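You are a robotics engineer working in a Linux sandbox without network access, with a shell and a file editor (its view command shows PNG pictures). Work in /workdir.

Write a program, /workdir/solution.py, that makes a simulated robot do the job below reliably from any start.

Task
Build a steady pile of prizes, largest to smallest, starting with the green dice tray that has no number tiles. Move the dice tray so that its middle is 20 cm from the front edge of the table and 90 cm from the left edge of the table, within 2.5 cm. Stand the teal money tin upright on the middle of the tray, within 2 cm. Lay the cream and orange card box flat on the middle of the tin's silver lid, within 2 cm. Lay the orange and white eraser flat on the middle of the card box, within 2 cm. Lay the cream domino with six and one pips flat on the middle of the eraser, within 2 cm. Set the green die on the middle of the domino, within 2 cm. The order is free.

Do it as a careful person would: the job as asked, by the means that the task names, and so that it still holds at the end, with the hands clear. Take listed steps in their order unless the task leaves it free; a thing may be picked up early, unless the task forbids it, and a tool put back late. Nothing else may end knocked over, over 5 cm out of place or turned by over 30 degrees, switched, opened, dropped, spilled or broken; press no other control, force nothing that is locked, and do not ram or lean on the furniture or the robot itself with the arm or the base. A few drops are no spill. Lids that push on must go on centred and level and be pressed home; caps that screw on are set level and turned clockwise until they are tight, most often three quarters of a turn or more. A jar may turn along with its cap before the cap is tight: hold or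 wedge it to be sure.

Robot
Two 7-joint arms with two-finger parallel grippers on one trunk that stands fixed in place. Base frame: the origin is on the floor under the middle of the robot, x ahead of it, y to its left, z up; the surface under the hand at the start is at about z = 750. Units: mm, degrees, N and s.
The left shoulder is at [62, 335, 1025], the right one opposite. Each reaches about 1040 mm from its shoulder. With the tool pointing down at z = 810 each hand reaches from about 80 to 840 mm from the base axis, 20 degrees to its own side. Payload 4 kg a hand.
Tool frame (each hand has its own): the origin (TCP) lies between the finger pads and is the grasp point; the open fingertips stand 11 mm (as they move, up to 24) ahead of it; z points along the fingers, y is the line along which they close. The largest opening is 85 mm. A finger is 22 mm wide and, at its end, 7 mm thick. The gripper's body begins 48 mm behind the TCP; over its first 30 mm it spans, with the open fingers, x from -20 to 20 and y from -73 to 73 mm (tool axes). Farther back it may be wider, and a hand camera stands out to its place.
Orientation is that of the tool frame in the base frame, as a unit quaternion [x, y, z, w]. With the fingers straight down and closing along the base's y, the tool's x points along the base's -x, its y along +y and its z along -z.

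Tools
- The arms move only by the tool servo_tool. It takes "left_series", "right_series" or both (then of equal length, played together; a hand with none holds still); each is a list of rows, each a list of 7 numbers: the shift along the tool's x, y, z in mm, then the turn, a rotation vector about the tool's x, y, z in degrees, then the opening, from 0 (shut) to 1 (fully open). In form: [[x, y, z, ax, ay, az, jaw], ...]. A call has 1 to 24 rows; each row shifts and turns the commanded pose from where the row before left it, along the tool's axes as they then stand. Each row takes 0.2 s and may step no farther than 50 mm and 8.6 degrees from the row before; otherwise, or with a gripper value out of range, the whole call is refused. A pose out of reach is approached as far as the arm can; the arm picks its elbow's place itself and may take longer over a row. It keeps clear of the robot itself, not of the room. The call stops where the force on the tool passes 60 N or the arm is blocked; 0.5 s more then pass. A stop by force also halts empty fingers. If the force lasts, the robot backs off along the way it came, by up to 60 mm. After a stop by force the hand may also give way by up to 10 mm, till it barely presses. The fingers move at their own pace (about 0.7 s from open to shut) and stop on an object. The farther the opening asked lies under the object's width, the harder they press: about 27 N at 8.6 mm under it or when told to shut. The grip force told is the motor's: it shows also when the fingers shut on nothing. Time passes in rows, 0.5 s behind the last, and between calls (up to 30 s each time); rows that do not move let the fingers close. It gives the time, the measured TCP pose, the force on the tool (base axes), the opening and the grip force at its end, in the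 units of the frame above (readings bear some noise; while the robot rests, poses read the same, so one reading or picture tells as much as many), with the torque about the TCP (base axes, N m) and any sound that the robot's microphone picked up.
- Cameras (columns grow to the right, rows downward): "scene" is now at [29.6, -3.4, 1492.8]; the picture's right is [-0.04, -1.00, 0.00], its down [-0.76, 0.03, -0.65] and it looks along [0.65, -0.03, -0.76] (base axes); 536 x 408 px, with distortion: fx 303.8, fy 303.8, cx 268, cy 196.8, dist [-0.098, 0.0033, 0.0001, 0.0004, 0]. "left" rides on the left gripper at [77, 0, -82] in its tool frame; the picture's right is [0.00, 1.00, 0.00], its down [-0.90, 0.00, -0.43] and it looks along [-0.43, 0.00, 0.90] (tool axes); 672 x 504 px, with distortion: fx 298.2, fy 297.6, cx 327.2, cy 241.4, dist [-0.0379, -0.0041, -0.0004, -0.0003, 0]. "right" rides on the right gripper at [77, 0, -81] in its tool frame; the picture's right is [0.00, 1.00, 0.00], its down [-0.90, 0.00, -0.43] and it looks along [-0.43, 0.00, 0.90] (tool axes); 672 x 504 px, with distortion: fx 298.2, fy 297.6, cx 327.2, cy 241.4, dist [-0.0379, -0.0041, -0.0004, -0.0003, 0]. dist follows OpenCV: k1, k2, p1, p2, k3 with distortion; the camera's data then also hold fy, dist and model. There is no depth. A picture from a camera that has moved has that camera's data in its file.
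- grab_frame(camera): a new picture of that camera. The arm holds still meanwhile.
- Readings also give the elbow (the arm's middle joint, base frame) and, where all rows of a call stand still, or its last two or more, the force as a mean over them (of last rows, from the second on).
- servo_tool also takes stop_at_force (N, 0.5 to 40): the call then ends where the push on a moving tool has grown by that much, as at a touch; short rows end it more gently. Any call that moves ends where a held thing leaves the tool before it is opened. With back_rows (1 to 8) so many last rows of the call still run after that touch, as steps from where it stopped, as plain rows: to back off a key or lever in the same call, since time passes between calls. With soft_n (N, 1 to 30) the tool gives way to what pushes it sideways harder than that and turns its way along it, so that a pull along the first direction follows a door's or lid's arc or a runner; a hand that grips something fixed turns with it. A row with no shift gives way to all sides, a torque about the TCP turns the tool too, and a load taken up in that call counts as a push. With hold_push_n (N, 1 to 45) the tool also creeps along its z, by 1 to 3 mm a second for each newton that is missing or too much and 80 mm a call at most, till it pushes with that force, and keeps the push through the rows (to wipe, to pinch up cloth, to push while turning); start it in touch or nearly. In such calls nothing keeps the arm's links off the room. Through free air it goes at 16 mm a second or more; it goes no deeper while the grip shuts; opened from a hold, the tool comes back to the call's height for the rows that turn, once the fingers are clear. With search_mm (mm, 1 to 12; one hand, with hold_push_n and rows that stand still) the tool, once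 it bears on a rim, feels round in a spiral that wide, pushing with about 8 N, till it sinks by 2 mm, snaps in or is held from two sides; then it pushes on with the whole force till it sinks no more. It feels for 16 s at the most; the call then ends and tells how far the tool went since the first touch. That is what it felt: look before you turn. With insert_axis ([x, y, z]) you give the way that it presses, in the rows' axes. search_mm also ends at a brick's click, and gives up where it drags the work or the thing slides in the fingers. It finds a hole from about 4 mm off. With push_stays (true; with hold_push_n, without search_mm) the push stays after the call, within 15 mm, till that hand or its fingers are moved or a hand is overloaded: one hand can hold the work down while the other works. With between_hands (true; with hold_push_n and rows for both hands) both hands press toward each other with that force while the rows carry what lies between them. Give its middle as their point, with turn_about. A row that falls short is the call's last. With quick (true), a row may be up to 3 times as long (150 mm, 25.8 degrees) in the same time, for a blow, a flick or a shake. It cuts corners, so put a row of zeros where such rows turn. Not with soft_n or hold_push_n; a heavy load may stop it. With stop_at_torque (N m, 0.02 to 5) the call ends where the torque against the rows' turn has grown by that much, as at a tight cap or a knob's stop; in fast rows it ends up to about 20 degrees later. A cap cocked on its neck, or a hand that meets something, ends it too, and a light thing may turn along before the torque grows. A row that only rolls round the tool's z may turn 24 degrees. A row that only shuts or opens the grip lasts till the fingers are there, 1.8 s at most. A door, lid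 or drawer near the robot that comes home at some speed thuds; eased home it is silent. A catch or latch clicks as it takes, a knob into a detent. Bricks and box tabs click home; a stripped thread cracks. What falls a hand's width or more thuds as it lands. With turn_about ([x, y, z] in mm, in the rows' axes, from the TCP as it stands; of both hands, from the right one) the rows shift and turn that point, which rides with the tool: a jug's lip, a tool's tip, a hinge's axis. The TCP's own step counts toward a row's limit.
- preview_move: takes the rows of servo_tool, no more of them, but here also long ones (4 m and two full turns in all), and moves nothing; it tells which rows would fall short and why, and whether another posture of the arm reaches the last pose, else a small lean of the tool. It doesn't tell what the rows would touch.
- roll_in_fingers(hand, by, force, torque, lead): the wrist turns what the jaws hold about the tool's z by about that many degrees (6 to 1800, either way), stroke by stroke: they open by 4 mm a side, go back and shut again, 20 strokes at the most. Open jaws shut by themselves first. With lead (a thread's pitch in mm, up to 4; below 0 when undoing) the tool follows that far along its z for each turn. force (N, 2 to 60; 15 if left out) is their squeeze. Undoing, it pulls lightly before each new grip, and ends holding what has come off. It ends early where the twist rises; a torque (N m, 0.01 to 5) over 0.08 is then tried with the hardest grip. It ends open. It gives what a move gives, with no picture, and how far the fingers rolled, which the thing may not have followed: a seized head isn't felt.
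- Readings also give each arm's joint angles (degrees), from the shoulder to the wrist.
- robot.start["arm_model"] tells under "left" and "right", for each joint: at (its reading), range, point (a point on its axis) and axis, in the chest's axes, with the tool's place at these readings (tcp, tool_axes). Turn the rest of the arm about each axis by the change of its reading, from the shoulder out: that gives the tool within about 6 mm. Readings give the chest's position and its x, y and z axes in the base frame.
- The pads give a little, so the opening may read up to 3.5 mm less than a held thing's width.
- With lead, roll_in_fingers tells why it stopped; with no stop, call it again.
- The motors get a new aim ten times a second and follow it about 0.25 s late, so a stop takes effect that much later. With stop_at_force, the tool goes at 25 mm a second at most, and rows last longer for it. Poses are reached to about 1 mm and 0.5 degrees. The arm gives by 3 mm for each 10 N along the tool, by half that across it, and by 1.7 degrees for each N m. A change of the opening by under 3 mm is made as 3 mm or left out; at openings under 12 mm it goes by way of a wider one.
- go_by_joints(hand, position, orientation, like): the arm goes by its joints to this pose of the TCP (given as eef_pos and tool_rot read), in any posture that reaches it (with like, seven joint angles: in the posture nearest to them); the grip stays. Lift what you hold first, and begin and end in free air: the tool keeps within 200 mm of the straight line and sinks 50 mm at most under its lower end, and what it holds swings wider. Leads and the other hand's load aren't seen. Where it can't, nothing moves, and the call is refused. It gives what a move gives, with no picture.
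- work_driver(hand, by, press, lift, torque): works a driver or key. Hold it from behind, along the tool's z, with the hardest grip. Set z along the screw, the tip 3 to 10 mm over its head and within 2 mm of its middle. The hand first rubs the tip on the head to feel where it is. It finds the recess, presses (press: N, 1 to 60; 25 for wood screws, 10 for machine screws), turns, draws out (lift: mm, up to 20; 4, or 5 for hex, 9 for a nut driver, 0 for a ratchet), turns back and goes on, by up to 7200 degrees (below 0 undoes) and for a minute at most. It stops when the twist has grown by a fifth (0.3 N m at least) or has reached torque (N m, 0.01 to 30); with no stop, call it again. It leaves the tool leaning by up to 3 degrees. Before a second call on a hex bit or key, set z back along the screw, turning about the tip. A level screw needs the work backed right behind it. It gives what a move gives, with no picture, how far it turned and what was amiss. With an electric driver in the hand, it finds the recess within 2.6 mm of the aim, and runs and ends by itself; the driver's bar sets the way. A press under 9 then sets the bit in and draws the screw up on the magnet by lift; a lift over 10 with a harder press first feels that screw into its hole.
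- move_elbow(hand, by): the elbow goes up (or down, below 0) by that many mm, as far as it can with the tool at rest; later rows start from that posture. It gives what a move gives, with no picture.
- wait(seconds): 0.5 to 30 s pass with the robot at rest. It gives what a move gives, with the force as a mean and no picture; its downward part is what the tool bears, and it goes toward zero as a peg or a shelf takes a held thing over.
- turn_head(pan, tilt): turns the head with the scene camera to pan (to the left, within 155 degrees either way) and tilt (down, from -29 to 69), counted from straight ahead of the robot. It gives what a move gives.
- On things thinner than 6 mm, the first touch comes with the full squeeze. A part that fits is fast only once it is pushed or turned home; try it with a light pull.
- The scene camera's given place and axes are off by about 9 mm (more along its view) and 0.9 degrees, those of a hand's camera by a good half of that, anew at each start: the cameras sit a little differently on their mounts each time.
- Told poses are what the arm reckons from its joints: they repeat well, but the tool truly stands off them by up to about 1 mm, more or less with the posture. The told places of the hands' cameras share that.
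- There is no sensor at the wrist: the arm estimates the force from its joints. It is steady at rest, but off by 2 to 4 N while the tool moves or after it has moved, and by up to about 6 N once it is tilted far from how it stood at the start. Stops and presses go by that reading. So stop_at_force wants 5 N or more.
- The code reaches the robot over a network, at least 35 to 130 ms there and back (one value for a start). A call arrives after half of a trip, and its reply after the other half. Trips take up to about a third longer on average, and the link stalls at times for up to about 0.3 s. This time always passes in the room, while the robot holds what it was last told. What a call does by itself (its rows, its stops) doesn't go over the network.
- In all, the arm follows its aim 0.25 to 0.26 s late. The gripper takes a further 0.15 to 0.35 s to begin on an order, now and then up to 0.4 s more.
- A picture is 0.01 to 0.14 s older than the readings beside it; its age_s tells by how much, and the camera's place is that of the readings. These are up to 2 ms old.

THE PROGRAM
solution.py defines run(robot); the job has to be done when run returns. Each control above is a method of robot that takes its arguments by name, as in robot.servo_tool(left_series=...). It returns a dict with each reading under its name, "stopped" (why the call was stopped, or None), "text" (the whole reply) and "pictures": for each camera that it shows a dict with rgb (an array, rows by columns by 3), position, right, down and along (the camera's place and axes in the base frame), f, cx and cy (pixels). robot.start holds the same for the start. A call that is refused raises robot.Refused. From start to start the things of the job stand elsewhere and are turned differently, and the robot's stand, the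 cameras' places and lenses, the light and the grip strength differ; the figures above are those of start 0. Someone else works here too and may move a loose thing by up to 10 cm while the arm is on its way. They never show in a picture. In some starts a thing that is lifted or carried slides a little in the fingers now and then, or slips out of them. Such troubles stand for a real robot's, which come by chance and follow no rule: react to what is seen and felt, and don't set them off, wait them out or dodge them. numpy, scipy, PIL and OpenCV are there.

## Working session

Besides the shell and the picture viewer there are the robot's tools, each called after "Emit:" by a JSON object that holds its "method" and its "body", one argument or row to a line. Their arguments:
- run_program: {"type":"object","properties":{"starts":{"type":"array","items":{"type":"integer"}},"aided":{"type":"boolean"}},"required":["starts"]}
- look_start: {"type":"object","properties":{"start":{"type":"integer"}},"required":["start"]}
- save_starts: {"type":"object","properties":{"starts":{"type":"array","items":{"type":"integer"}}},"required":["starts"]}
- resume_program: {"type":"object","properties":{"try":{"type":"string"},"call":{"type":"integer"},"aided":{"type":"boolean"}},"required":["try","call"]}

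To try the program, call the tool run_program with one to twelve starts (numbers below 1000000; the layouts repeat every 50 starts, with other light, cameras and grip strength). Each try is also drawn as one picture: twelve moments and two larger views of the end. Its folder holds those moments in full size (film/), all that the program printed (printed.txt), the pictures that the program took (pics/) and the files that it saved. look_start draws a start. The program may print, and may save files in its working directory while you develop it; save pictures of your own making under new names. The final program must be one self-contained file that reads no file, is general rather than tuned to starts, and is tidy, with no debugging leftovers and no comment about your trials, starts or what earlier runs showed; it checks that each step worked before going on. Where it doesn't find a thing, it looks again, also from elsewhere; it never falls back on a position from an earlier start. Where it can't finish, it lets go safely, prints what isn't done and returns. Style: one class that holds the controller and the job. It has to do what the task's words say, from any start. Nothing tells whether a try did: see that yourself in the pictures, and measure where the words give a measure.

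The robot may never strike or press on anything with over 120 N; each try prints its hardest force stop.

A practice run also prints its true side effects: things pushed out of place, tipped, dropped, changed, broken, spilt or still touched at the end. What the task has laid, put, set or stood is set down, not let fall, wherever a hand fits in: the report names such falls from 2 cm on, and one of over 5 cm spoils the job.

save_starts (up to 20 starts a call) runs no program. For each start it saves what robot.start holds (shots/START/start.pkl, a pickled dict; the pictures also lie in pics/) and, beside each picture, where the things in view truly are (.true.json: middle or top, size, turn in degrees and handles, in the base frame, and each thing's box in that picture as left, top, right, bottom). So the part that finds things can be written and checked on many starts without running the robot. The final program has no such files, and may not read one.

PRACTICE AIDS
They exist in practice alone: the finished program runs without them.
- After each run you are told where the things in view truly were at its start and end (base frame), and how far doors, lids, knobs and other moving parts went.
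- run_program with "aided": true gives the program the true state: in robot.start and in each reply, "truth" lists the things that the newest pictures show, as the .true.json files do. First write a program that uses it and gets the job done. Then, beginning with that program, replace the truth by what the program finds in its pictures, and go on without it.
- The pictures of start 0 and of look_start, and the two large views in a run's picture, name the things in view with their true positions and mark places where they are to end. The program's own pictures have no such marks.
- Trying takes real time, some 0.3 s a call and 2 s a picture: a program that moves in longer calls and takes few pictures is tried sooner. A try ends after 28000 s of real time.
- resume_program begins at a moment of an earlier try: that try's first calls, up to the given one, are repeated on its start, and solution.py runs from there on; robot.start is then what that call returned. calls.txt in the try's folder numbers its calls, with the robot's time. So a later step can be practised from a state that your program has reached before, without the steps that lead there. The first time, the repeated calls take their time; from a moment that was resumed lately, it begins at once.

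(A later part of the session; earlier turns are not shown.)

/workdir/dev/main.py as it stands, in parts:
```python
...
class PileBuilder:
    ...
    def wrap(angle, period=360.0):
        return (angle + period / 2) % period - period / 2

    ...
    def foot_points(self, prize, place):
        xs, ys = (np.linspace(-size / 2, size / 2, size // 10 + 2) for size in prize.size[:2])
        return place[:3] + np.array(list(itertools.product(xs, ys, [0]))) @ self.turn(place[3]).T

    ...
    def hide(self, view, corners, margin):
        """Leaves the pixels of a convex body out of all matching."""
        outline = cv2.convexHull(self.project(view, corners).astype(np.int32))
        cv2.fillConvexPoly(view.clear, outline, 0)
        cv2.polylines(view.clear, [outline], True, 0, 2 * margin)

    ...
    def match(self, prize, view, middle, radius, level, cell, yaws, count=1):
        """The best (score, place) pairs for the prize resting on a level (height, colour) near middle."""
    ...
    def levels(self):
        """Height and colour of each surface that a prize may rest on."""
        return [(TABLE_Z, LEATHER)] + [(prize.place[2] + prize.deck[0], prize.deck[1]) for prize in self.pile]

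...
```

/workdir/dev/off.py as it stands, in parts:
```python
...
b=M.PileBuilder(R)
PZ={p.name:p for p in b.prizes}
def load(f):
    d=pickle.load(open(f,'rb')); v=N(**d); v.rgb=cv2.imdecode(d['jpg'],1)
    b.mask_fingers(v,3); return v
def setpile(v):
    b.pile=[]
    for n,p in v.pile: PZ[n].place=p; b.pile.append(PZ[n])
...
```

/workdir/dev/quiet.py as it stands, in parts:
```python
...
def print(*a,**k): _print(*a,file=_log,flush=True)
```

```bash
cd /workdir; sed -n 700,1040p dev/main.py
```

```text
    # ---------------------------------------------------------------- grasping

    def grasp_pose(self, prize, place, grasp):
        """The tool's pose that has the middle of the pads' contact on the grip point."""
        x, y, _, width, low = grasp.grip
        axes = self.tool_axes(place[3] + grasp.yaw, grasp.tilt)
        pad = np.array(list(itertools.product(np.linspace(-11, 11, 12), [0],
                                              self.fingertip(width) - np.arange(0, 38, 2)))) @ axes.T
        height = low - pad[:, 2].min()
        contact = pad[pad[:, 2] + height < prize.size[2] + 0.1].mean(axis=0)
        return place[:3] + self.turn(place[3]) @ [x, y, 0] + [-contact[0], -contact[1], height], axes

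    def plan_grasp(self, prize, places, grips, spares=(24, 14, 8)):
        """The grasp that best keeps clear of everything and within reach at all of the places."""
        heights = self.obstacles(prize)
        near = cv2.dilate(heights, np.ones((5, 5), np.uint8))
        tilts = sorted(range(-25, 66, 5), key=abs) if prize.size[2] < FLAT else (0, 10, 20)
        best = SimpleNamespace(cost=np.inf)
        for grip, spare in itertools.product(grips, spares):
            gap = min(FULL_GAP, grip[3] + spare)
            points = self.hand_points(gap)
            for hand, flip, tilt in itertools.product(SIDE, (0, 180), tilts):
                grasp = SimpleNamespace(hand=hand, grip=grip, yaw=grip[2] + flip, tilt=tilt, gap=gap, risk=0.0,
                                        source=places[0], target=places[-1])
                grasp.cost = max(tilt, -1.5 * tilt) + spares[0] - spare + 0.5 * min(np.hypot(*grip[:2]), 20)
                grasp.cost += 5 * max(0, tilt - EASY_TILT) * (grasp.target[2] > TABLE_Z)
                grasp.cost += 100 * sum(self.alike(grasp, failed) for failed in prize.failed_grasps)
                for place in places:
                    if grasp.cost >= best.cost:
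                        break
                    pose = self.grasp_pose(prize, place, grasp)
                    body = self.body_points(hand, pose, points)
                    reach = max(self.overreach(hand, pose), self.overreach(hand, self.raised(pose, HOVER)))
                    risk = self.clash(heights, body) + 0.2 * reach ** 2
                    grasp.risk += risk
                    grasp.cost += risk + 3 * reach + self.clash(near, body) / 4
                    grasp.cost += self.strain(hand, pose, place[3] + grasp.yaw)
                best = min(best, grasp, key=lambda option: option.cost)
        return best

    def clash(self, heights, points):
        """A cost for how far the points cut into the height map."""
        return 4 * np.clip(self.sunk(heights, points), 0, 4).sum() ** 0.8

    def strain(self, hand, pose, yaw):
        """A cost for how far the arm must stretch and twist its wrist."""
        wrist = self.wrist_from_shoulder(hand, pose)
        twist = abs(self.wrap(yaw - np.degrees(np.arctan2(wrist[1], wrist[0]))))
        return 0.1 * twist + 3 * max(0, twist - 125) + 0.02 * np.linalg.norm(wrist)

    def alike(self, one, other):
        return (one.hand == other.hand and one.grip[3] == other.grip[3] and abs(one.tilt - other.tilt) < 10
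                and abs(self.wrap(one.source[3] + one.yaw - other.source[3] - other.yaw)) < 20
                and np.linalg.norm(one.source[:3] - other.source[:3]) < 30)

    def on_table(self, points):
        return (points[..., :2] - self.goal[:2]) @ self.turn(self.goal[3])[:2, 0] > 30 - FROM_FRONT

    def waypoint(self, prize):
        """The roomiest spot on the table within easy reach, where the prize can be taken afresh."""
        points = self.map_points()
        bare = (self.obstacles(prize) <= TABLE_Z) & self.on_table(points)
        room = cv2.distanceTransform(bare.astype(np.uint8), cv2.DIST_L2, 3) * MAP_CELL
        room -= np.hypot(*prize.size[:2]) / 2
        reach = np.hypot(points[..., 0] - SHOULDER[0], np.abs(points[..., 1]) - SHOULDER[1])
        merit = (np.minimum(room, 80) + 20 * np.minimum(room - 25, 0) - 0.5 * np.maximum(np.abs(reach - 635) - 55, 0)
                 - 0.1 * np.linalg.norm(points - prize.place[:2], axis=2))
        return np.array([*points[np.unravel_index(merit.argmax(), merit.shape)], TABLE_Z, self.goal[3]])

    def plan_transfer(self, prize, target):
        """The grasp for taking the prize to the target and squaring it with that."""
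        askew = self.wrap(prize.place[3] - target[3], min(prize.symmetry, 180))
        return self.plan_grasp(prize, [prize.place, np.array([*target[:3], prize.place[3] - askew])], prize.grips)

    def plan_move(self, prize):
        """The grasp for going straight onto the pile or, where that is awkward, to a waypoint."""
        waypoint = self.waypoint(prize)
        detour = self.plan_transfer(prize, waypoint)
        if detour.risk > 0:
            turned = [self.plan_grasp(prize, [prize.place, detour.target + [0, 0, 0, turn]], prize.grips)
                      for turn in (-90, 90, 180)]
            detour = min(detour, *turned, key=lambda grasp: grasp.cost + 20 * (grasp is not detour))
        if prize.place[2] > TABLE_Z:
            return detour
        direct = self.plan_transfer(prize, self.target())
        worth_it = detour.cost + 45 < direct.cost and np.linalg.norm(waypoint[:2] - prize.place[:2]) > 30
        return detour if worth_it else direct

    def plan_slide(self, prize, cost):
        """The press on the prize's top that draws it to where a grasp costs less than this, or None."""
        heights = self.obstacles(prize)
        options = []
        for heading, distance in itertools.product(range(0, 360, 30), (20, 35, 55)):
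            end = prize.place + [*(distance * self.turn(heading)[:, 0]), 0]
            way = np.vstack([self.foot_points(prize, place) for place in np.linspace(prize.place, end, 4)[1:]])
            effort = 20 + distance / 2 + self.clash(heights, way + [0, 0, 1]) / 2
            if effort < cost and self.on_table(end) and self.level_under(end)[0] == prize.place[2]:
                options.append((effort + self.plan_grasp(prize, [end], prize.grips).cost, end))
        presses = [(0, 0, yaw, 0, prize.size[2]) for yaw in range(0, 180, 15)]
        for effort, end in sorted(options, key=lambda option: option[0])[:4]:
            press = self.plan_grasp(prize, [prize.place, end], presses, spares=(0,))
            if effort + press.risk < cost and press.risk < CRAMPED:
                return press
        return None

    def holding(self, prize, grasp):
        width = grasp.grip[3]
        return max(width - 5, width - prize.squeeze + 1.2) < self.state[f"{grasp.hand}_finger_gap"] < width + 6

    def release(self, grasp):
        """Opens the fingers just clear of the prize and draws them straight up."""
        self.set_gap(grasp.hand, grasp.gap)
        self.glide(grasp.hand, self.raised(self.pose(grasp.hand), HOVER), step=15)

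    def pick(self, prize, grasp):
        """Brings the fingers round the prize, looking at it on the way, and closes them on it."""
        hand = grasp.hand
        self.make_room_for(hand)
        pose, goal = (self.grasp_pose(prize, place, grasp) for place in (prize.place, grasp.target))
        above = prize.size[2] - grasp.grip[4] + 12
        if not (self.travel(hand, self.raised(pose, above + HOVER - 20))
                and self.can_follow(hand, [pose, self.raised(pose, HOVER), self.raised(goal, HOVER), goal])):
            return False
        if not self.still_there(prize, grasp, 15):
            return False
        self.set_gap(hand, grasp.gap)
        for height, step, leeway in ((above, 5.0, 12), (0.0, 2.5, 5)):
            pose = self.raised(self.grasp_pose(prize, prize.place, grasp), height)
            self.feel(hand, pose, step, force=8)
            blocked = np.linalg.norm(self.pose(hand)[0] - pose[0]) > 3.5
            if not self.still_there(prize, grasp, leeway) or blocked:
                break
        else:
            self.set_gap(hand, grasp.grip[3] - prize.squeeze)
            if self.holding(prize, grasp):
                return True
        self.release(grasp)
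        return False

    def slide(self, prize, press):
        """Presses the shut fingers on the prize's top and draws it along."""
        hand = press.hand
        self.make_room_for(hand)
        pose = self.grasp_pose(prize, prize.place, press)
        if not (self.travel(hand, self.raised(pose, HOVER)) and self.still_there(prize, press, 10)):
            return
        self.set_gap(hand, 0)
        pose = self.grasp_pose(prize, prize.place, press)
        blocked = self.feel(hand, self.raised(pose, 12), step=4, force=8)
        if not blocked and self.feel(hand, self.raised(pose, -12), step=1.2, force=5):
            start, axes = self.pose(hand)
            way = np.linspace(start, start + press.target[:3] - press.source[:3], 20)
            self.command(self.robot.servo_tool, **self.series(hand, [(position, axes) for position in way]),
                         hold_push_n=7, insert_axis=(-axes[2]).tolist())
        self.paint(self.heights, prize, prize.place, TABLE_Z, 5)
        self.release(press)

    def still_there(self, prize, grasp, leeway):
        """Checks in the grasping hand's picture that the prize lies as expected, and refines its place."""
        view = self.photo(grasp.hand)
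        close = self.pose(grasp.hand)[0][2] < prize.place[2] + prize.size[2] + 20
        place = self.spot(prize, view, prize.place, 110, [self.level_under(prize.place)], 0.8 * prize.sure)
        if place is None:
            return close
        turned = self.wrap(place[3] - prize.place[3], min(prize.symmetry, 180))
        if np.linalg.norm(place[:2] - prize.place[:2]) > leeway + max(prize.size) / 40 or abs(turned) > 15:
            prize.place = place
            return False
        if not close:
            prize.place = np.array([*place[:3], prize.place[3] + turned])
        return True

    # ---------------------------------------------------------------- carrying and placing

    def carry(self, prize, grasp, start, end, heights):
        """Carries the held prize from one place to just over another, no higher than the way needs."""
        hand = grasp.hand
        heights = cv2.dilate(heights, np.ones((13, 13), np.uint8))
        if self.pile:
            over_tray = np.zeros_like(heights)
            self.paint(over_tray, self.pile[0], self.pile[0].place, self.target()[2], -10)
            heights = np.maximum(heights, over_tray)
        distance = np.linalg.norm(end[:2] - start[:2])
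        places = np.linspace(start, end, int(distance / 10) + 2)
        places[:, 2] = 0
        points = self.hand_points(grasp.grip[3])
        poses = [self.grasp_pose(prize, place, grasp) for place in places]
        needed = np.array([max(self.sunk(heights, self.body_points(hand, pose, points)).max(),
                               self.sunk(heights, self.foot_points(prize, place)).max())
                           for place, pose in zip(places, poses)])
        floor = min(start[2], end[2])
        may_slide = np.clip(prize.size[2] - grasp.grip[4] - CARRY_CLEARANCE, 0, 10)
        needed = np.where(needed > floor + 10, needed + may_slide, np.maximum(needed, floor))
        needed[0] = max(needed[0], self.pose(hand)[0][2] - poses[0][0][2] - CARRY_CLEARANCE, start[2])
        needed[-1] = max(needed[-1], end[2])
        along = np.linspace(0, distance, len(places))
        ramped = (needed - 2 * np.abs(along[:, None] - along)).max(axis=1)
        arch = np.minimum(np.maximum.accumulate(ramped), np.maximum.accumulate(ramped[::-1])[::-1])
        path = [self.raised(pose, z + CARRY_CLEARANCE) for pose, z in zip(poses, arch)]
        return (self.glide(hand, path[0], step=12) and self.holding(prize, grasp)
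                and self.glide(hand, *path[1:], step=28) and self.holding(prize, grasp))

    def set_down(self, prize, grasp, place):
        """Lowers the held prize until it bears on what is under it. Tells whether it does."""
        hand = grasp.hand
        pose = self.grasp_pose(prize, place, grasp)
        if self.pose(hand)[0][2] > pose[0][2] + 24:
            self.feel(hand, self.raised(pose, 18), step=5, force=8)
        early = None
        for _ in range(3):
            if not self.feel(hand, self.raised(pose, -10), step=1.2, force=5) or not self.holding(prize, grasp):
                return False
            height = self.pose(hand)[0][2] - pose[0][2]
            if height < 3.5 or (early is not None and abs(height - early) < 2):
                return height < max(20, prize.size[2] - grasp.grip[4])    # it may have slid in the fingers
            early = height
            self.glide(hand, self.raised(self.pose(hand), 3), step=2)
        return False

    def transfer(self, prize, grasp):
        """Takes the held prize to its target, or back if that fails. Tells whether it was set down there."""
        home, heights = prize.place, self.obstacles(prize)
        done = self.carry(prize, grasp, home, grasp.target, heights) and self.set_down(prize, grasp, grasp.target)
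        if not done and self.holding(prize, grasp):
            prize.failed_grasps.append(grasp)
            if self.carry(prize, grasp, self.under_hand(prize, grasp), home, heights):
                self.set_down(prize, grasp, home)
        if self.holding(prize, grasp) and not done:
            self.feel(grasp.hand, self.grasp_pose(prize, self.under_hand(prize, grasp), grasp), step=4, force=5)
        self.paint(self.heights, prize, home, TABLE_Z, 5)
        prize.place = grasp.target if done else self.under_hand(prize, grasp)
        self.release(grasp)
        return done

    def under_hand(self, prize, grasp):
        """The place that the prize would have if it came straight down from the hand."""
        position, axes = self.pose(grasp.hand)
        yaw = np.degrees(np.arctan2(axes[0, 1], -axes[1, 1])) - grasp.yaw
        place = np.array([0, 0, 0, prize.place[3] + self.wrap(yaw - prize.place[3])])
        place[:2] = (position - self.grasp_pose(prize, place, grasp)[0])[:2]
        place[2] = self.level_under(place)[0]
        return place

    # ---------------------------------------------------------------- the job

    def target(self):
        """The place for the next prize: the goal, or the middle of the pile's top."""
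        if not self.pile:
            return self.goal
        return self.pile[-1].place + [0, 0, self.pile[-1].deck[0], 0]

    def lies_right(self, prize):
        """Whether the prize, as last seen, rests on the middle of its target, and the tray is at the goal."""
        if any(np.linalg.norm(tray.place[:2] - self.goal[:2]) > LENIENT * tray.within for tray in self.pile[:1]):
            return False
        off = prize.place[:3] - self.target()[:3]
        return abs(off[2]) < 1 and np.linalg.norm(off[:2]) < prize.within * (1 if prize.attempts < 5 else LENIENT)

    def top_has_moved(self):
        """Looks at the top of the pile again; if that is out of place, it no longer counts as piled."""
        top = self.pile.pop()
        if self.locate(top) and self.lies_right(top):
            self.pile.append(top)
            return False
        return True

    def handle(self, prize):
        """One go at moving the prize. If it is boxed in, it is slid clear or the pile is taken down first."""
        prize.attempts += 1
        here = self.plan_grasp(prize, [prize.place], prize.grips)
        if here.risk > CRAMPED and prize.size[2] < FLAT:
            press = self.plan_slide(prize, here.cost)
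            if press:
                self.slide(prize, press)
                prize.failed_grasps.append(press)
                return
            if len(self.pile) > 1 and TABLE_Z < prize.place[2] < self.target()[2]:
                if self.set_aside(self.pile.pop()):
                    self.set_aside(prize)
                return
        grasp = self.plan_move(prize)
        if self.pick(prize, grasp):
            prize.laid = self.transfer(prize, grasp)
        else:
            prize.failed_grasps.append(grasp)

    def set_aside(self, prize):
        """Takes the prize off the pile or out of the tray. Tells whether it then lies on the table."""
        while self.locate(prize):
            if prize.place[2] == TABLE_Z or prize.attempts >= ATTEMPTS:
                return prize.place[2] == TABLE_Z
            self.handle(prize)
        return False

    def build(self):
        """Piles up the prizes. Returns what kept it from finishing, or None."""
        for shift in SURVEY_SHIFTS:
            self.survey(shift)
            if len(self.mounts) == len(SIDE):
                self.goal = self.find_goal()
            if self.goal is not None:
                break
        else:
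            return "the table's edges could not be measured"
        while len(self.pile) < len(self.prizes):
            prize = self.prizes[len(self.pile)]
            if not self.locate(prize):
                return f"the {prize.name} was not found"
            if prize.laid and self.lies_right(prize):
                self.pile.append(prize)
            elif prize.attempts >= ATTEMPTS:
                return f"the {prize.name} could not be set in its place"
            elif not (prize.attempts and self.pile and prize.place[2] == TABLE_Z and self.top_has_moved()):
                self.handle(prize)
        return None

    def run(self):
        trouble = self.build()
        for hand in SIDE:
            self.park(hand)
        if trouble:
            missing = ", ".join(prize.name for prize in self.prizes[len(self.pile):])
            print(f"Stopped: {trouble}. Not piled up: {missing}.")
        else:
            print("The pile is built.")


def run(robot):
    PileBuilder(robot).run()
```

```bash
cd /workdir; cat dev/off.py; echo ------; cat dev/wrap.py; echo ------; cat dev/drop.py; echo -----; cat t23.py t25.py t21.py lg.sh; ls runs | tail -30
```

```text
import sys; sys.path.insert(0,'/workdir/dev')
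import numpy as np, main as M, pickle, cv2, glob
from types import SimpleNamespace as N
np.set_printoptions(suppress=True,precision=1,linewidth=200)
class R:
    start={'left_finger_gap':85,'right_finger_gap':85}
b=M.PileBuilder(R)
PZ={p.name:p for p in b.prizes}
def load(f):
    d=pickle.load(open(f,'rb')); v=N(**d); v.rgb=cv2.imdecode(d['jpg'],1)
    b.mask_fingers(v,3); return v
def setpile(v):
    b.pile=[]
    for n,p in v.pile: PZ[n].place=p; b.pile.append(PZ[n])
def crop(v,c,z,half=60,cell=.5):
    n=int(half/cell); return b.plan_view(v,v.rgb,np.array(c,float),(n,n),cell,z)[::-1,::-1,::-1].copy()
def sheet(ims,cols,out='/workdir/v/m1.png'):
    while len(ims)%cols: ims.append(np.zeros_like(ims[0]))
    cv2.imwrite(out,np.vstack([np.hstack(ims[i:i+cols]) for i in range(0,len(ims),cols)]))
------


# ======== development wrapper ========
import pickle as _pk, time as _tm, traceback as _tb
_log=open('log.txt','w')
def L(*a): print(*a,file=_log,flush=True)
np.set_printoptions(suppress=True,precision=1,linewidth=200)
TN={'money tin':'money tin lid'}
class Dev(PileBuilder):
    n=0; T={}; ev=[]
    def command(s,control,**a):
        stop=super().command(control,**a)
        nm=getattr(control,'__name__','?')
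        h=a.get('hand') or ('left' if 'left_series' in a else 'right' if 'right_series' in a else None)
        if h: L('  cmd',nm,h,len(a.get(h+'_series',[])),a.get('stop_at_force',''),np.array(s.state[h+'_eef_pos']),'F',s.state[h+'_force'],'gap',s.state[h+'_finger_gap'],s.state[h+'_gripper_force'],'q',np.round(s.state[h+'_joint angles']).astype(int),'t',s.state['clock'],stop or '')
        for k in list(s.state):
            if 'reach' in k or 'heard' in k: L('  NOTE',k,s.state[k]); s.ev.append(f'{k[:16]}:{str(s.state.pop(k))[:20]}')
        if stop and 'changed by as much' not in stop: s.ev.append('STOP '+stop[:50])
        return stop
    def photo(s,hand):
        g=s.robot.grab_frame; box={}
        class P:
            def __getattr__(_,k): return getattr(R,k)
            def grab_frame(_,**a): box['r']=g(**a); return box['r']
        R=s.robot; s.robot=P()
        try: v=super().photo(hand)
        finally: s.robot=R
        s.n+=1; v.n=s.n; v.hand=hand; v.T={t['name']:t for t in box['r'].get('truth',[]) if 'centre' in t or t['name']=='table front'}; s.T.update(v.T)
        d={k:x for k,x in vars(v).items() if k not in('rgb','clear')}; d['mount']=s.mounts.get(hand); d['pile']=[(p.name,p.place) for p in s.pile]
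        d['jpg']=cv2.imencode('.jpg',v.rgb,[cv2.IMWRITE_JPEG_QUALITY,97])[1]
        _pk.dump(d,open(f'v{s.n:03d}.pkl','wb')); return v
    def calibrate(s,V):
        m=super().calibrate(V); L('mount',V[0].hand,m); return m
    def find_goal(s):
        g=super().find_goal(); L('goal',g,s.T.get('table front',{}).get('top')); return g
    def match(s,*a,**k):
        o=super().match(*a,**k); s.last=o; return o
    def spot(s,prize,view,near,radius,levels,sure):
        s.sc=[]; m=s.match
        def mm(*a,**k): o=m(*a,**k); s.sc.append(o[0]); return o
        s.match=mm
        try: p=super().spot(prize,view,near,radius,levels,sure)
        finally: del s.match
        t=view.T.get(TN.get(prize.name,prize.name))
        L('spot',prize.name,'v',view.n,p,[(round(float(a),2),int(b[2])) for a,b in s.sc[1::2]],'err',None if p is None or not t else np.r_[p[:2]-t['centre'][:2],s.wrap(p[3]-t['yaw']-90,min(180,prize.symmetry))],t and (t['centre'],t['tilt']))
        if p is None and view.tool[0][2]>812: s.ev.append(f'miss {prize.name} v{view.n}')
        return p
    def candidates(s,prize):
        t=_tm.time(); c=super().candidates(prize); L('cand',prize.name,c,round(_tm.time()-t,1)); return c
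    def plan_move(s,prize):
        g=super().plan_move(prize); L('grasp',prize.name,g.hand,g.grip[:4],'yaw',g.yaw,'tilt',g.tilt,'gap',g.gap,'cost',round(g.cost),'risk',round(g.risk),g.source,g.target)
        if g.target[2]==750 and s.pile: s.ev.append('via '+prize.name)
        np.savez_compressed(f'h{s.n:03d}.npz',h=s.obstacles(prize).astype(np.int16)); return g
    def plan_slide(s,prize,c):
        g=super().plan_slide(prize,c); L('slide',prize.name,round(c),g and (g.hand,g.yaw,g.tilt,round(g.risk),g.source,g.target)); s.ev.append(('slide ' if g else 'noslide ')+prize.name); return g
    def set_aside(s,prize):
        L('aside',prize.name); s.ev.append('aside '+prize.name); return super().set_aside(prize)
    def can_follow(s,h,p):
        o=super().can_follow(h,p)
        if not o: L('cannot follow',s.robot.preview_move(**s.series(h,p))['text'][:600]); s.ev.append('nofollow')
        return o
    def pick(s,prize,g):
        o=super().pick(prize,g); L('pick',prize.name,o)
        if not o: s.ev.append('pickfail '+prize.name)
        return o
    def transfer(s,prize,g):
        o=super().transfer(prize,g); L('transfer',prize.name,o)
        if not o: s.ev.append('transferfail '+prize.name)
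        return o
    def lies_right(s,prize):
        o=super().lies_right(prize); L('lies',prize.name,o,prize.place[:3]-s.target()[:3])
        if not o and np.linalg.norm(prize.place[:2]-s.goal[:2])<130: s.ev.append('off '+prize.name)
        return o
def run(robot):
    d=Dev(robot)
    try: d.run()
    except Exception: L(_tb.format_exc()); print(_tb.format_exc()[-600:])
    print('; '.join(d.ev)[:700])
------

# ======== forced drops ========
import random as _rd
class Drop(Dev):
    dropped=set(); cur=None
    def transfer(s,prize,g):
        s.cur=(prize,g); o=super().transfer(prize,g); s.cur=None; return o
    def glide(s,hand,*poses,step=35.0):
        if s.cur and len(poses)>3 and s.cur[0].name in WHO and s.cur[0].name not in s.dropped and s.cur[1].target[2]>750:
            prize,g=s.cur; s.dropped.add(prize.name)
            rnd=_rd.Random(int(abs(s.robot.start['left_eef_pos'][0])*10)+len(s.dropped))
            d=rnd.uniform(*RANGE)
            k=min(range(len(poses)),key=lambda i:abs(np.linalg.norm(poses[i][0][:2]-poses[-1][0][:2])-d))
            super().glide(hand,*poses[:k+1],step=step)
            gap=s.gap[hand]; s.set_gap(hand,g.grip[3]+10); s.set_gap(hand,gap)
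            t=s.photo(hand).T.get(prize.name)
            L('DROP',prize.name,round(d),t); s.ev.append(f'DROP {prize.name} {d:.0f}'+(f" at {np.array(t['centre'])-[*s.goal[:2],750]} tilt {t['tilt']}" if t else ''))
            return False
        return super().glide(hand,*poses,step=step)
def run(robot):
    d=Drop(robot)
    try: d.run()
    except Exception: L(_tb.format_exc()); print(_tb.format_exc()[-600:])
    print('; '.join(d.ev)[:1100])
-----
import sys; sys.path.insert(0,'dev')
from off import *
ims=[]
for r,n,name in (('023_start200',28,'card box'),('023_start217',28,'card box'),('023_start220',28,'card box'),('023_start223',28,'card box'),('023_start214',28,'card box'),('023_start217',61,'domino'),('020_start217',33,'eraser'),('020_start217',39,'eraser')):
    v=load(f'runs/{r}/v{n:03d}.pkl'); t=v.T[name]; print(r,t,v.origin)
    ims.append(crop(v,t['centre'][:2],775,120,.7))
sheet(ims,4)
import sys; sys.path.insert(0,'dev')
from off import *
r,n,hn,x,y=sys.argv[1],*map(int,sys.argv[2:6])
v=load(f'runs/{r}/v{n:03d}.pkl')
a=crop(v,[x,y],756,150,.6)
h=np.load(f'runs/{r}/h{hn:03d}.npz')['h'].astype(np.float32)
i,j=b.cells(np.array([[x,y]]))[0]
im=cv2.applyColorMap(np.clip((h[i-60:i+61,j-60:j+61]-750)*2,0,255).astype(np.uint8),cv2.COLORMAP_JET)[::-1,::-1]
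sheet([a,cv2.resize(im,a.shape[:2],interpolation=cv2.INTER_NEAREST)],2)
import sys,pickle,glob
r,name=sys.argv[1:3]; last=None
for f in sorted(glob.glob(f'runs/{r}/v*.pkl')):
    d=pickle.load(open(f,'rb')); t=d['T'].get(name)
    if t:
        c=(t['centre'],t['yaw'],t['tilt'])
        if c!=last: print(f[-8:],c,'prev seen',pf if last else None)
        last=c; pf=f[-8:]
# usage: lg.sh run from-pattern to-pattern
sed -n "/$2/,/$3/p" runs/$1/log.txt | sed -e 's/cmd call //' -e 's/namespace//' -e 's/array//g' -e 's/  */ /g' -e 's/stopped in row/st/' -e 's/the force on the tool changed.*/touch/' | cut -c1-${4:-170}
017_start200
017_start217
017_start220
017_start223
018_start173
019_start173
020_start200
020_start217
020_start220
020_start223
021_start216
021_start223
022_start300
022_start301
022_start302
022_start303
022_start304
022_start305
022_start306
022_start307
022_start308
022_start309
022_start310
022_start316
023_start200
023_start211
023_start214
023_start217
023_start220
023_start223
```

```bash
cd /workdir; timeout 200 python3 t23.py
```

```text
023_start200 {'name': 'card box', 'centre': [641.0, -131.0, 788.0], 'size': [68.0, 92.0, 20.0], 'yaw': -90.0, 'tilt': 47, 'foot_top_z': [756.0, 819.0]} [ 641.7 -128.1 1073.1]
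023_start217 {'name': 'card box', 'centre': [699.0, -25.0, 779.0], 'size': [68.0, 92.0, 20.0], 'yaw': -90.0, 'tilt': 27, 'foot_top_z': [750.0, 809.0]} [ 656.4  -31.9 1072.8]
023_start220 {'name': 'card box', 'centre': [633.0, -37.0, 784.0], 'size': [68.0, 92.0, 20.0], 'yaw': -90.0, 'tilt': 35, 'foot_top_z': [750.0, 819.0]} [ 612.   -38.3 1075.1]
023_start223 {'name': 'card box', 'centre': [562.0, -107.0, 798.0], 'size': [68.0, 92.0, 20.0], 'yaw': -90.0, 'tilt': 0, 'foot_top_z': [788.0, 808.0]} [ 559.5 -110.2 1078.4]
023_start214 {'name': 'card box', 'centre': [460.0, -50.0, 790.0], 'size': [68.0, 92.0, 20.0], 'yaw': 87.0, 'tilt': 122, 'foot_top_z': [756.0, 824.0]} [ 460.   -19.9 1075.6]
023_start217 {'name': 'domino', 'centre': [609.0, 69.0, 768.0], 'size': [48.0, 24.0, 8.0], 'yaw': 89.0, 'tilt': 90, 'foot_top_z': [756.0, 780.0]} [ 618.5  158.2 1074.2]
020_start217 {'name': 'eraser', 'centre': [634.0, -8.0, 767.0], 'size': [62.0, 22.0, 12.0], 'yaw': -89.0, 'tilt': 90, 'foot_top_z': [756.0, 778.0]} [ 658.6  -11.4 1065.4]
020_start217 {'name': 'eraser', 'centre': [711.0, -166.0, 761.0], 'size': [62.0, 22.0, 12.0], 'yaw': -92.0, 'tilt': 90, 'foot_top_z': [750.0, 772.0]} [ 707.6 -170.1 1058. ]
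```

View /workdir/v/m1.png

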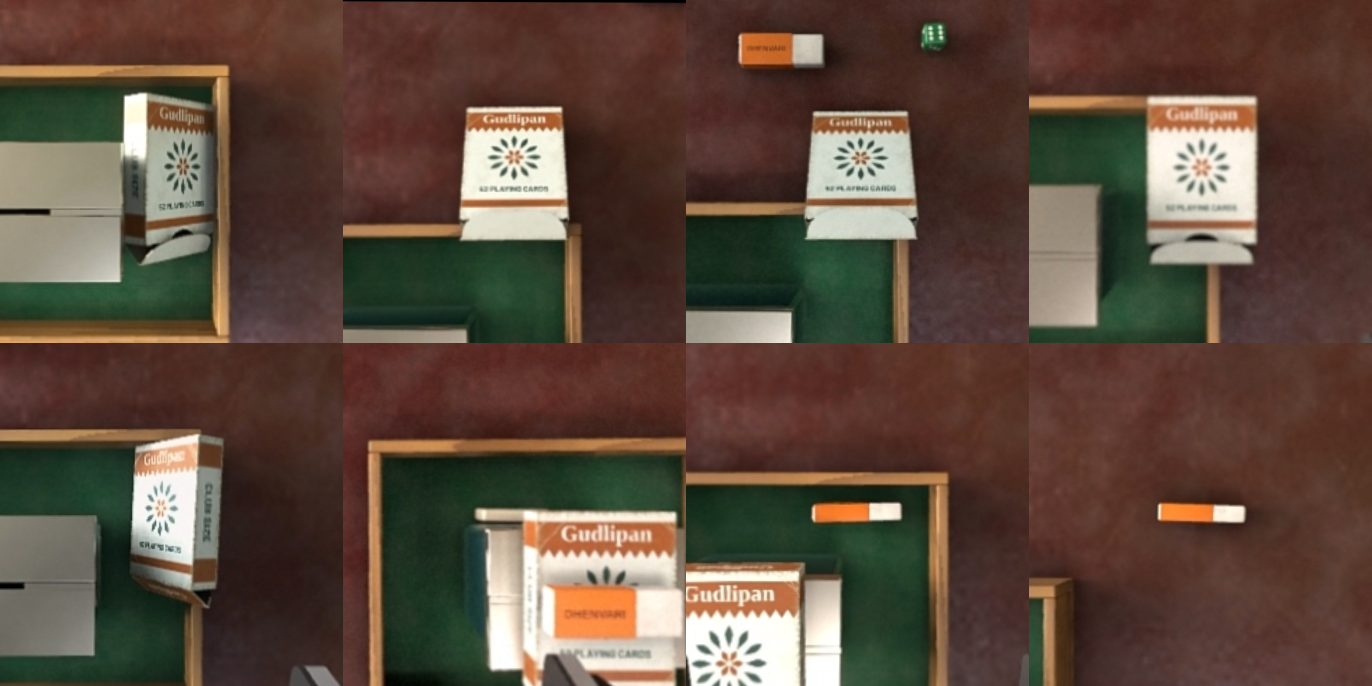

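```bash
cd /workdir; cat > t27.py <<'E'
import sys; sys.path.insert(0,'dev')
from off import *
for r,ns,name in (('023_start200',(28,29,30),'card box'),('023_start217',(28,29,30),'card box'),('023_start220',(28,29,30),'card box'),('023_start223',(28,29,30),'card box'),('023_start214',(28,29,30),'card box'),('023_start217',(59,60,61,62,63),'domino'),('020_start217',(33,39),'eraser')):
  for n in ns:
    try: v=load(f'runs/{r}/v{n:03d}.pkl')
    except: continue
    t=v.T.get(name)
    if not t: print(r,n,'no truth'); continue
    setpile(v); p=PZ[name]
    for q in b.pile[1:]:
        foot=b.foot_points(q,q.place); b.hide(v,np.vstack([foot,foot+[0,0,q.size[2]]]),3)
    out=[]
    for lev in b.levels()[:2]:
        hits=b.match(p,v,np.array(t['centre'],float)+[20,-20,0],140,lev,p.grain,np.arange(0,p.symmetry,10),count=2)
        out.append([(round(float(s),2),np.r_[pl[:2]-t['centre'][:2],b.wrap(pl[3]-t['yaw']-90,180)].round().astype(int).tolist()) for s,pl in hits])
    print(r,n,name,t['tilt'],out)
E
timeout 550 python3 t27.py
```

```text
023_start200 28 card box 47 [[(0.46, [0, -5, -80]), (0.3, [-70, -88, 0])], [(0.38, [5, 5, -10]), (0.2, [-68, -85, 0])]]
023_start200 29 card box 47 [[(0.46, [0, -5, -80]), (0.31, [-70, -88, 0])], [(0.38, [5, 8, -10]), (0.21, [-70, -88, 10])]]
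023_start200 30 card box 47 [[(0.46, [0, -5, -80]), (0.32, [-70, -90, 0])], [(0.37, [5, 5, -10]), (0.22, [-68, -88, 0])]]
023_start217 28 card box 27 [[(0.6, [10, 0, 0]), (0.32, [-60, -18, -80])], [(0.39, [-15, 12, -90]), (0.14, [-32, -45, 70])]]
023_start217 29 card box 27 [[(0.6, [10, 0, 0]), (0.31, [-58, -18, -80])], [(0.39, [-15, 12, -90]), (0.14, [-32, -45, 70])]]
023_start217 30 card box 27 [[(0.59, [12, 0, 0]), (0.31, [-60, -18, -80])], [(0.39, [-15, 15, -90]), (0.16, [135, 85, -70])]]
023_start220 28 card box 35 [[(0.57, [12, -2, 0]), (0.25, [-60, -15, -90])], [(0.37, [-10, 12, 80]), (0.19, [-90, -60, 0])]]
023_start220 29 card box 35 [[(0.56, [12, -2, 0]), (0.24, [-60, -15, -90])], [(0.37, [-10, 12, 80]), (0.19, [-92, -62, -10])]]
023_start220 30 card box 35 [[(0.57, [10, -2, 0]), (0.26, [155, 100, -80])], [(0.37, [-10, 12, 80]), (0.19, [-92, -60, 0])]]
023_start223 28 card box 0 [[(0.63, [8, -5, 0]), (0.29, [25, 52, 10])], [(0.46, [5, 2, 0]), (0.23, [-52, -10, 30])]]
023_start223 29 card box 0 [[(0.64, [8, -5, 0]), (0.29, [28, 52, 10])], [(0.46, [5, 2, 0]), (0.23, [-52, -10, 30])]]
023_start223 30 card box 0 [[(0.62, [8, -5, 0]), (0.29, [25, 52, 10])], [(0.46, [5, 2, 0]), (0.24, [-52, -10, 30])]]
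023_start214 28 card box 122 [[(0.44, [32, -8, -7]), (0.31, [-25, -22, 43])], [(0.35, [-5, -2, 3]), (0.2, [-85, -65, -27])]]
023_start214 29 card box 122 [[(0.45, [32, -2, 3]), (0.31, [-25, -22, 43])], [(0.36, [-5, -2, 3]), (0.2, [-82, -62, -27])]]
023_start214 30 card box 122 [[(0.44, [32, -5, 3]), (0.33, [-25, -20, 33])], [(0.35, [-5, -5, 3]), (0.18, [-88, -65, -7])]]
023_start217 59 domino 0 [[(0.77, [-1, 0, 0]), (0.25, [-1, -30, 0])], [(0.36, [4, 0, 0]), (0.15, [-13, -40, 30])]]
023_start217 60 domino 90 [[(0.16, [22, 88, -79]), (0.14, [-120, 92, -9])], [(0.17, [5, -6, 21]), (0.14, [-118, 92, -19])]]
023_start217 61 domino 90 [[(0.17, [30, 90, -79]), (0.16, [5, -134, 1])], [(0.19, [4, -130, 11]), (0.17, [0, 22, -9])]]
023_start217 62 domino 90 [[(0.17, [30, 88, -79]), (0.15, [34, -66, -89])], [(0.18, [0, 22, -9]), (0.13, [-120, 92, -19])]]
023_start217 63 domino 90 [[(0.16, [30, 90, -79]), (0.14, [-104, 88, -79])], [(0.18, [0, 24, -9]), (0.12, [-120, 94, -9])]]
020_start217 33 eraser 90 [[(0.51, [0, 0, -1]), (0.32, [108, -160, -71])], [(0.7, [0, 0, -1]), (0.26, [112, -128, 59])]]
020_start217 39 eraser 90 [[(0.68, [2, 0, 2]), (0.4, [12, -38, 42])], [(0.45, [2, 0, 2]), (0.33, [-82, 106, 42])]]
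```

```bash
cd /workdir; grep -h "^spot" runs/02[012]*/log.txt runs/01[5-9]*/log.txt | grep -c . ; for f in runs/02[012]*/log.txt runs/01[2-9]*/log.txt; do grep "^spot" $f | awk -v f=$f '/ None \[/{print f": "$0; n=2; next} n>0{print "     next: "$0; n--}' ; done | sed -e 's/  */ /g' | cut -c1-150 | grep -A1 "^runs" | grep -v "^--" | tail -90
```

```text
1853
runs/013_start22/log.txt: spot dice tray v 14 None [(0.65, 750)] err None ([490.0, 138.0, 769.0], 0)
 next: spot dice tray v 15 [488.6 138.6 750. 0. ] [(0.88, 750)] err [-1.4 0.6 0. ] ([490.0, 138.0, 769.0], 0)
runs/013_start22/log.txt: spot dice tray v 16 None [(0.66, 750)] err None ([490.0, 138.0, 769.0], 0)
 next: spot dice tray v 17 [488.6 138.6 750. 0. ] [(0.88, 750)] err [-1.4 0.6 0. ] ([490.0, 138.0, 769.0], 0)
runs/013_start22/log.txt: spot dice tray v 18 None [(0.66, 750)] err None ([490.0, 138.0, 769.0], 0)
 next: spot dice tray v 19 [488.6 138.6 750. 0. ] [(0.87, 750)] err [-1.4 0.6 0. ] ([490.0, 138.0, 769.0], 0)
runs/013_start22/log.txt: spot dice tray v 20 None [(0.66, 750)] err None ([490.0, 138.0, 769.0], 0)
 next: spot dice tray v 21 [488.6 138.6 750. 0. ] [(0.88, 750)] err [-1.4 0.6 0. ] ([490.0, 138.0, 769.0], 0)
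runs/013_start22/log.txt: spot dice tray v 22 None [(0.66, 750)] err None ([490.0, 138.0, 769.0], 0)
 next: spot dice tray v 23 [488.6 138.6 750. 0. ] [(0.88, 750)] err [-1.4 0.6 0. ] ([490.0, 138.0, 769.0], 0)
runs/013_start22/log.txt: spot dice tray v 24 None [(0.65, 750)] err None ([490.0, 138.0, 769.0], 0)
 next: spot dice tray v 25 [488.6 138.6 750. 0. ] [(0.87, 750)] err [-1.4 0.6 0. ] ([490.0, 138.0, 769.0], 0)
runs/013_start22/log.txt: spot dice tray v 26 None [(0.65, 750)] err None ([490.0, 138.0, 769.0], 0)
 next: spot dice tray v 27 [488.6 138.6 750. 0. ] [(0.87, 750)] err [-1.4 0.6 0. ] ([490.0, 138.0, 769.0], 0)
runs/013_start22/log.txt: spot dice tray v 28 None [(0.66, 750)] err None ([490.0, 138.0, 769.0], 0)
 next: spot dice tray v 29 [488.6 138.6 750. 0. ] [(0.87, 750)] err [-1.4 0.6 0. ] ([490.0, 138.0, 769.0], 0)
runs/013_start22/log.txt: spot dice tray v 30 None [(0.66, 750)] err None ([490.0, 138.0, 769.0], 0)
 next: spot dice tray v 31 [488.6 138.6 750. 0. ] [(0.87, 750)] err [-1.4 0.6 0. ] ([490.0, 138.0, 769.0], 0)
runs/013_start22/log.txt: spot dice tray v 32 None [(0.66, 750)] err None ([490.0, 138.0, 769.0], 0)
 next: spot dice tray v 33 [488.6 138.6 750. 0. ] [(0.87, 750)] err [-1.4 0.6 0. ] ([490.0, 138.0, 769.0], 0)
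runs/013_start3/log.txt: spot dice tray v 15 None [(0.6, 750)] err None ([520.0, 284.0, 769.0], 0)
 next: spot dice tray v 16 [518.9 284. 750. 0. ] [(0.88, 750)] err [-1.1 0. 0. ] ([520.0, 284.0, 769.0], 0)
runs/013_start3/log.txt: spot dice tray v 18 None [(0.59, 750)] err None ([520.0, 284.0, 769.0], 0)
 next: spot dice tray v 19 [518.9 284. 750. 0. ] [(0.88, 750)] err [-1.1 0. 0. ] ([520.0, 284.0, 769.0], 0)
runs/013_start3/log.txt: spot dice tray v 21 None [(0.6, 750)] err None ([520.0, 284.0, 769.0], 0)
 next: spot dice tray v 22 [518.9 284. 750. 0. ] [(0.88, 750)] err [-1.1 0. 0. ] ([520.0, 284.0, 769.0], 0)
runs/013_start3/log.txt: spot dice tray v 24 None [(0.57, 750)] err None ([520.0, 284.0, 769.0], 0)
 next: spot dice tray v 25 [518.9 284. 750. 0. ] [(0.88, 750)] err [-1.1 0. 0. ] ([520.0, 284.0, 769.0], 0)
runs/013_start3/log.txt: spot dice tray v 27 None [(0.58, 750)] err None ([520.0, 284.0, 769.0], 0)
 next: spot dice tray v 28 [518.9 284. 750. 0. ] [(0.88, 750)] err [-1.1 0. 0. ] ([520.0, 284.0, 769.0], 0)
runs/013_start3/log.txt: spot dice tray v 30 None [(0.59, 750)] err None ([520.0, 284.0, 769.0], 0)
 next: spot dice tray v 31 [518.9 284. 750. 0. ] [(0.88, 750)] err [-1.1 0. 0. ] ([520.0, 284.0, 769.0], 0)
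runs/013_start3/log.txt: spot dice tray v 33 None [(0.59, 750)] err None ([520.0, 284.0, 769.0], 0)
 next: spot dice tray v 34 [518.9 284. 750. 0. ] [(0.88, 750)] err [-1.1 0. 0. ] ([520.0, 284.0, 769.0], 0)
runs/013_start3/log.txt: spot dice tray v 36 None [(0.59, 750)] err None ([520.0, 284.0, 769.0], 0)
 next: spot dice tray v 37 [518.9 284. 750. 0. ] [(0.88, 750)] err [-1.1 0. 0. ] ([520.0, 284.0, 769.0], 0)
runs/013_start3/log.txt: spot dice tray v 39 None [(0.59, 750)] err None ([520.0, 284.0, 769.0], 0)
 next: spot dice tray v 40 [518.9 284. 750. 0. ] [(0.88, 750)] err [-1.1 0. 0. ] ([520.0, 284.0, 769.0], 0)
runs/013_start3/log.txt: spot dice tray v 42 None [(0.57, 750)] err None ([520.0, 284.0, 769.0], 0)
 next: spot dice tray v 43 [518.9 284. 750. 0. ] [(0.88, 750)] err [-1.1 0. 0. ] ([520.0, 284.0, 769.0], 0)
runs/015_start113/log.txt: spot green die v 42 None [(0.22, 750), (0.12, 756), (0.49, 846), (0.48, 866), (0.44, 878), (0.43, 886)] err None ([523.0, 3
 next: spot green die v 43 [525.7 3. 886. -1. ] [(0.21, 750), (0.12, 756), (0.51, 846), (0.49, 866), (0.48, 878), (0.47, 886)] err [ 2.7 0. -1. ] ([52
runs/017_start200/log.txt: spot eraser v 54 None [(0.56, 756)] err None ([685.0, -55.0, 762.0], 0)
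 next: spot eraser v 55 [685.6 -54.7 756. 1. ] [(0.74, 750), (0.87, 756), (0.5, 846), (0.54, 866)] err [ 0.6 0.3 -1. ] ([685.0, -55.0, 762.0], 0)
runs/017_start200/log.txt: spot eraser v 74 None [(0.56, 756)] err None ([685.0, -55.0, 762.0], 0)
 next: spot eraser v 75 [684.9 -54.7 756. 1. ] [(0.74, 750), (0.87, 756), (0.49, 846), (0.54, 866)] err [-0.1 0.3 -1. ] ([685.0, -55.0, 762.0], 0)
runs/017_start220/log.txt: spot domino v 50 None [(0.36, 756)] err None ([574.0, 133.0, 760.0], 0)
 next: spot domino v 51 [572.4 132.7 756. 86. ] [(0.57, 750), (0.78, 756), (0.36, 846), (0.25, 866), (0.25, 878)] err [-1.6 -0.3 0. ] ([574.0, 133.0, 
runs/017_start220/log.txt: spot domino v 55 None [(0.36, 756)] err None ([574.0, 133.0, 760.0], 0)
 next: spot domino v 56 [572.4 132.7 756. 86. ] [(0.57, 750), (0.79, 756), (0.33, 846), (0.25, 866), (0.24, 878)] err [-1.6 -0.3 0. ] ([574.0, 133.0, 
runs/017_start220/log.txt: spot domino v 58 None [(0.37, 756)] err None ([574.0, 133.0, 760.0], 0)
 next: spot domino v 59 [573.4 130.7 756. 86. ] [(0.57, 750), (0.79, 756), (0.33, 846), (0.26, 866), (0.26, 878)] err [-0.6 -2.3 0. ] ([574.0, 133.0, 
runs/017_start220/log.txt: spot domino v 64 None [(0.35, 756)] err None ([578.0, 132.0, 760.0], 0)
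 next: spot domino v 65 [576.9 132.2 756. 82. ] [(0.57, 750), (0.74, 756), (0.41, 846), (0.39, 866), (0.37, 878)] err [-1.1 0.2 0. ] ([578.0, 132.0, 7
runs/017_start220/log.txt: spot eraser v 66 None [(0.43, 750), (0.43, 756), (0.41, 846), (0.51, 866)] err None ([480.0, 256.0, 756.0], 0)
runs/017_start220/log.txt: spot eraser v 67 None [(0.44, 750), (0.45, 756), (0.42, 846), (0.52, 866)] err None ([480.0, 256.0, 756.0], 0)
runs/017_start220/log.txt: spot eraser v 68 None [(0.43, 750), (0.44, 756), (0.41, 846), (0.51, 866)] err None ([480.0, 256.0, 756.0], 0)
 next: spot eraser v 81 [478.2 256. 750. 56. ] [(0.94, 750), (0.62, 756), (0.48, 846), (0.63, 866)] err [-1.8 -0. 0. ] ([480.0, 256.0, 756.0], 0)
runs/017_start220/log.txt: spot card box v 83 None [(0.45, 750), (0.44, 756), (0.67, 846)] err None ([476.0, 62.0, 857.0], 0)
runs/017_start220/log.txt: spot card box v 84 None [(0.45, 750), (0.44, 756), (0.67, 846)] err None ([476.0, 62.0, 857.0], 0)
runs/017_start220/log.txt: spot card box v 85 None [(0.44, 750), (0.44, 756), (0.67, 846)] err None ([476.0, 62.0, 857.0], 0)
runs/017_start220/log.txt: spot card box v 98 None [(0.48, 750), (0.39, 756), (0.69, 846)] err None ([476.0, 62.0, 857.0], 0)
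runs/017_start220/log.txt: spot card box v 99 None [(0.41, 750)] err None ([476.0, 62.0, 857.0], 0)
runs/017_start220/log.txt: spot card box v 100 None [(0.43, 750)] err None ([476.0, 62.0, 857.0], 0)
runs/017_start220/log.txt: spot card box v 113 None [(0.41, 750), (0.31, 756), (0.48, 846)] err None ([476.0, 62.0, 857.0], 0)
runs/017_start220/log.txt: spot card box v 114 None [(0.45, 750)] err None ([476.0, 62.0, 857.0], 0)
 next: spot card box v 115 [475.2 62. 846. 312. ] [(0.48, 750), (0.39, 756), (0.68, 846)] err [-0.8 -0. 0. ] ([476.0, 62.0, 857.0], 0)
runs/017_start220/log.txt: spot card box v 119 None [(0.6, 846)] err None ([476.0, 62.0, 857.0], 0)
 next: spot card box v 120 [514.7 48.8 846. 0. ] [(0.38, 750), (0.51, 756), (0.67, 846)] err [-1.3 -0.2 0. ] ([516.0, 49.0, 857.0], 0)
runs/017_start220/log.txt: spot eraser v 133 None [(0.5, 750), (0.57, 756), (0.42, 846), (0.51, 866)] err None ([570.0, 44.0, 767.0], 90)
runs/017_start220/log.txt: spot eraser v 134 None [(0.5, 750), (0.58, 756), (0.43, 846), (0.51, 866)] err None ([570.0, 44.0, 767.0], 90)
runs/017_start220/log.txt: spot eraser v 135 None [(0.51, 750), (0.58, 756), (0.42, 846), (0.51, 866)] err None ([570.0, 44.0, 767.0], 90)
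runs/017_start220/log.txt: spot eraser v 148 None [(0.59, 750), (0.49, 756), (0.49, 846), (0.57, 866)] err None ([570.0, 44.0, 767.0], 90)
runs/017_start220/log.txt: spot eraser v 149 None [(0.55, 750)] err None ([570.0, 44.0, 767.0], 90)
runs/017_start220/log.txt: spot eraser v 150 None [(0.51, 750)] err None ([570.0, 44.0, 767.0], 90)
runs/017_start220/log.txt: spot eraser v 163 None [(0.59, 750), (0.5, 756), (0.48, 846), (0.57, 866)] err None ([570.0, 44.0, 767.0], 90)
runs/017_start220/log.txt: spot eraser v 164 None [(0.58, 750)] err None ([570.0, 44.0, 767.0], 90)
runs/017_start220/log.txt: spot eraser v 165 None [(0.45, 750), (0.62, 756), (0.42, 846), (0.5, 866)] err None ([570.0, 44.0, 767.0], 90)
runs/017_start220/log.txt: spot eraser v 178 None [(0.6, 750)] err None ([570.0, 44.0, 767.0], 90)
runs/017_start220/log.txt: spot eraser v 179 None [(0.59, 750), (0.49, 756), (0.48, 846), (0.56, 866)] err None ([570.0, 44.0, 767.0], 90)
runs/017_start220/log.txt: spot eraser v 180 None [(0.54, 750)] err None ([570.0, 44.0, 767.0], 90)
runs/017_start220/log.txt: spot eraser v 181 None [(0.6, 750)] err None ([570.0, 44.0, 767.0], 90)
runs/017_start220/log.txt: spot eraser v 182 None [(0.59, 750), (0.49, 756), (0.48, 846), (0.56, 866)] err None ([570.0, 44.0, 767.0], 90)
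runs/017_start220/log.txt: spot eraser v 183 None [(0.54, 750)] err None ([570.0, 44.0, 767.0], 90)
runs/017_start220/log.txt: spot eraser v 196 None [(0.59, 750), (0.5, 756), (0.49, 846), (0.57, 866)] err None ([570.0, 44.0, 767.0], 90)
runs/017_start220/log.txt: spot eraser v 197 None [(0.46, 750), (0.63, 756), (0.45, 846), (0.49, 866)] err None ([570.0, 44.0, 767.0], 90)
runs/017_start220/log.txt: spot eraser v 198 None [(0.59, 750)] err None ([570.0, 44.0, 767.0], 90)
runs/017_start220/log.txt: spot eraser v 211 None [(0.59, 750)] err None ([570.0, 44.0, 767.0], 90)
runs/017_start220/log.txt: spot eraser v 212 None [(0.59, 750)] err None ([570.0, 44.0, 767.0], 90)
runs/017_start220/log.txt: spot eraser v 213 None [(0.54, 750)] err None ([570.0, 44.0, 767.0], 90)
```

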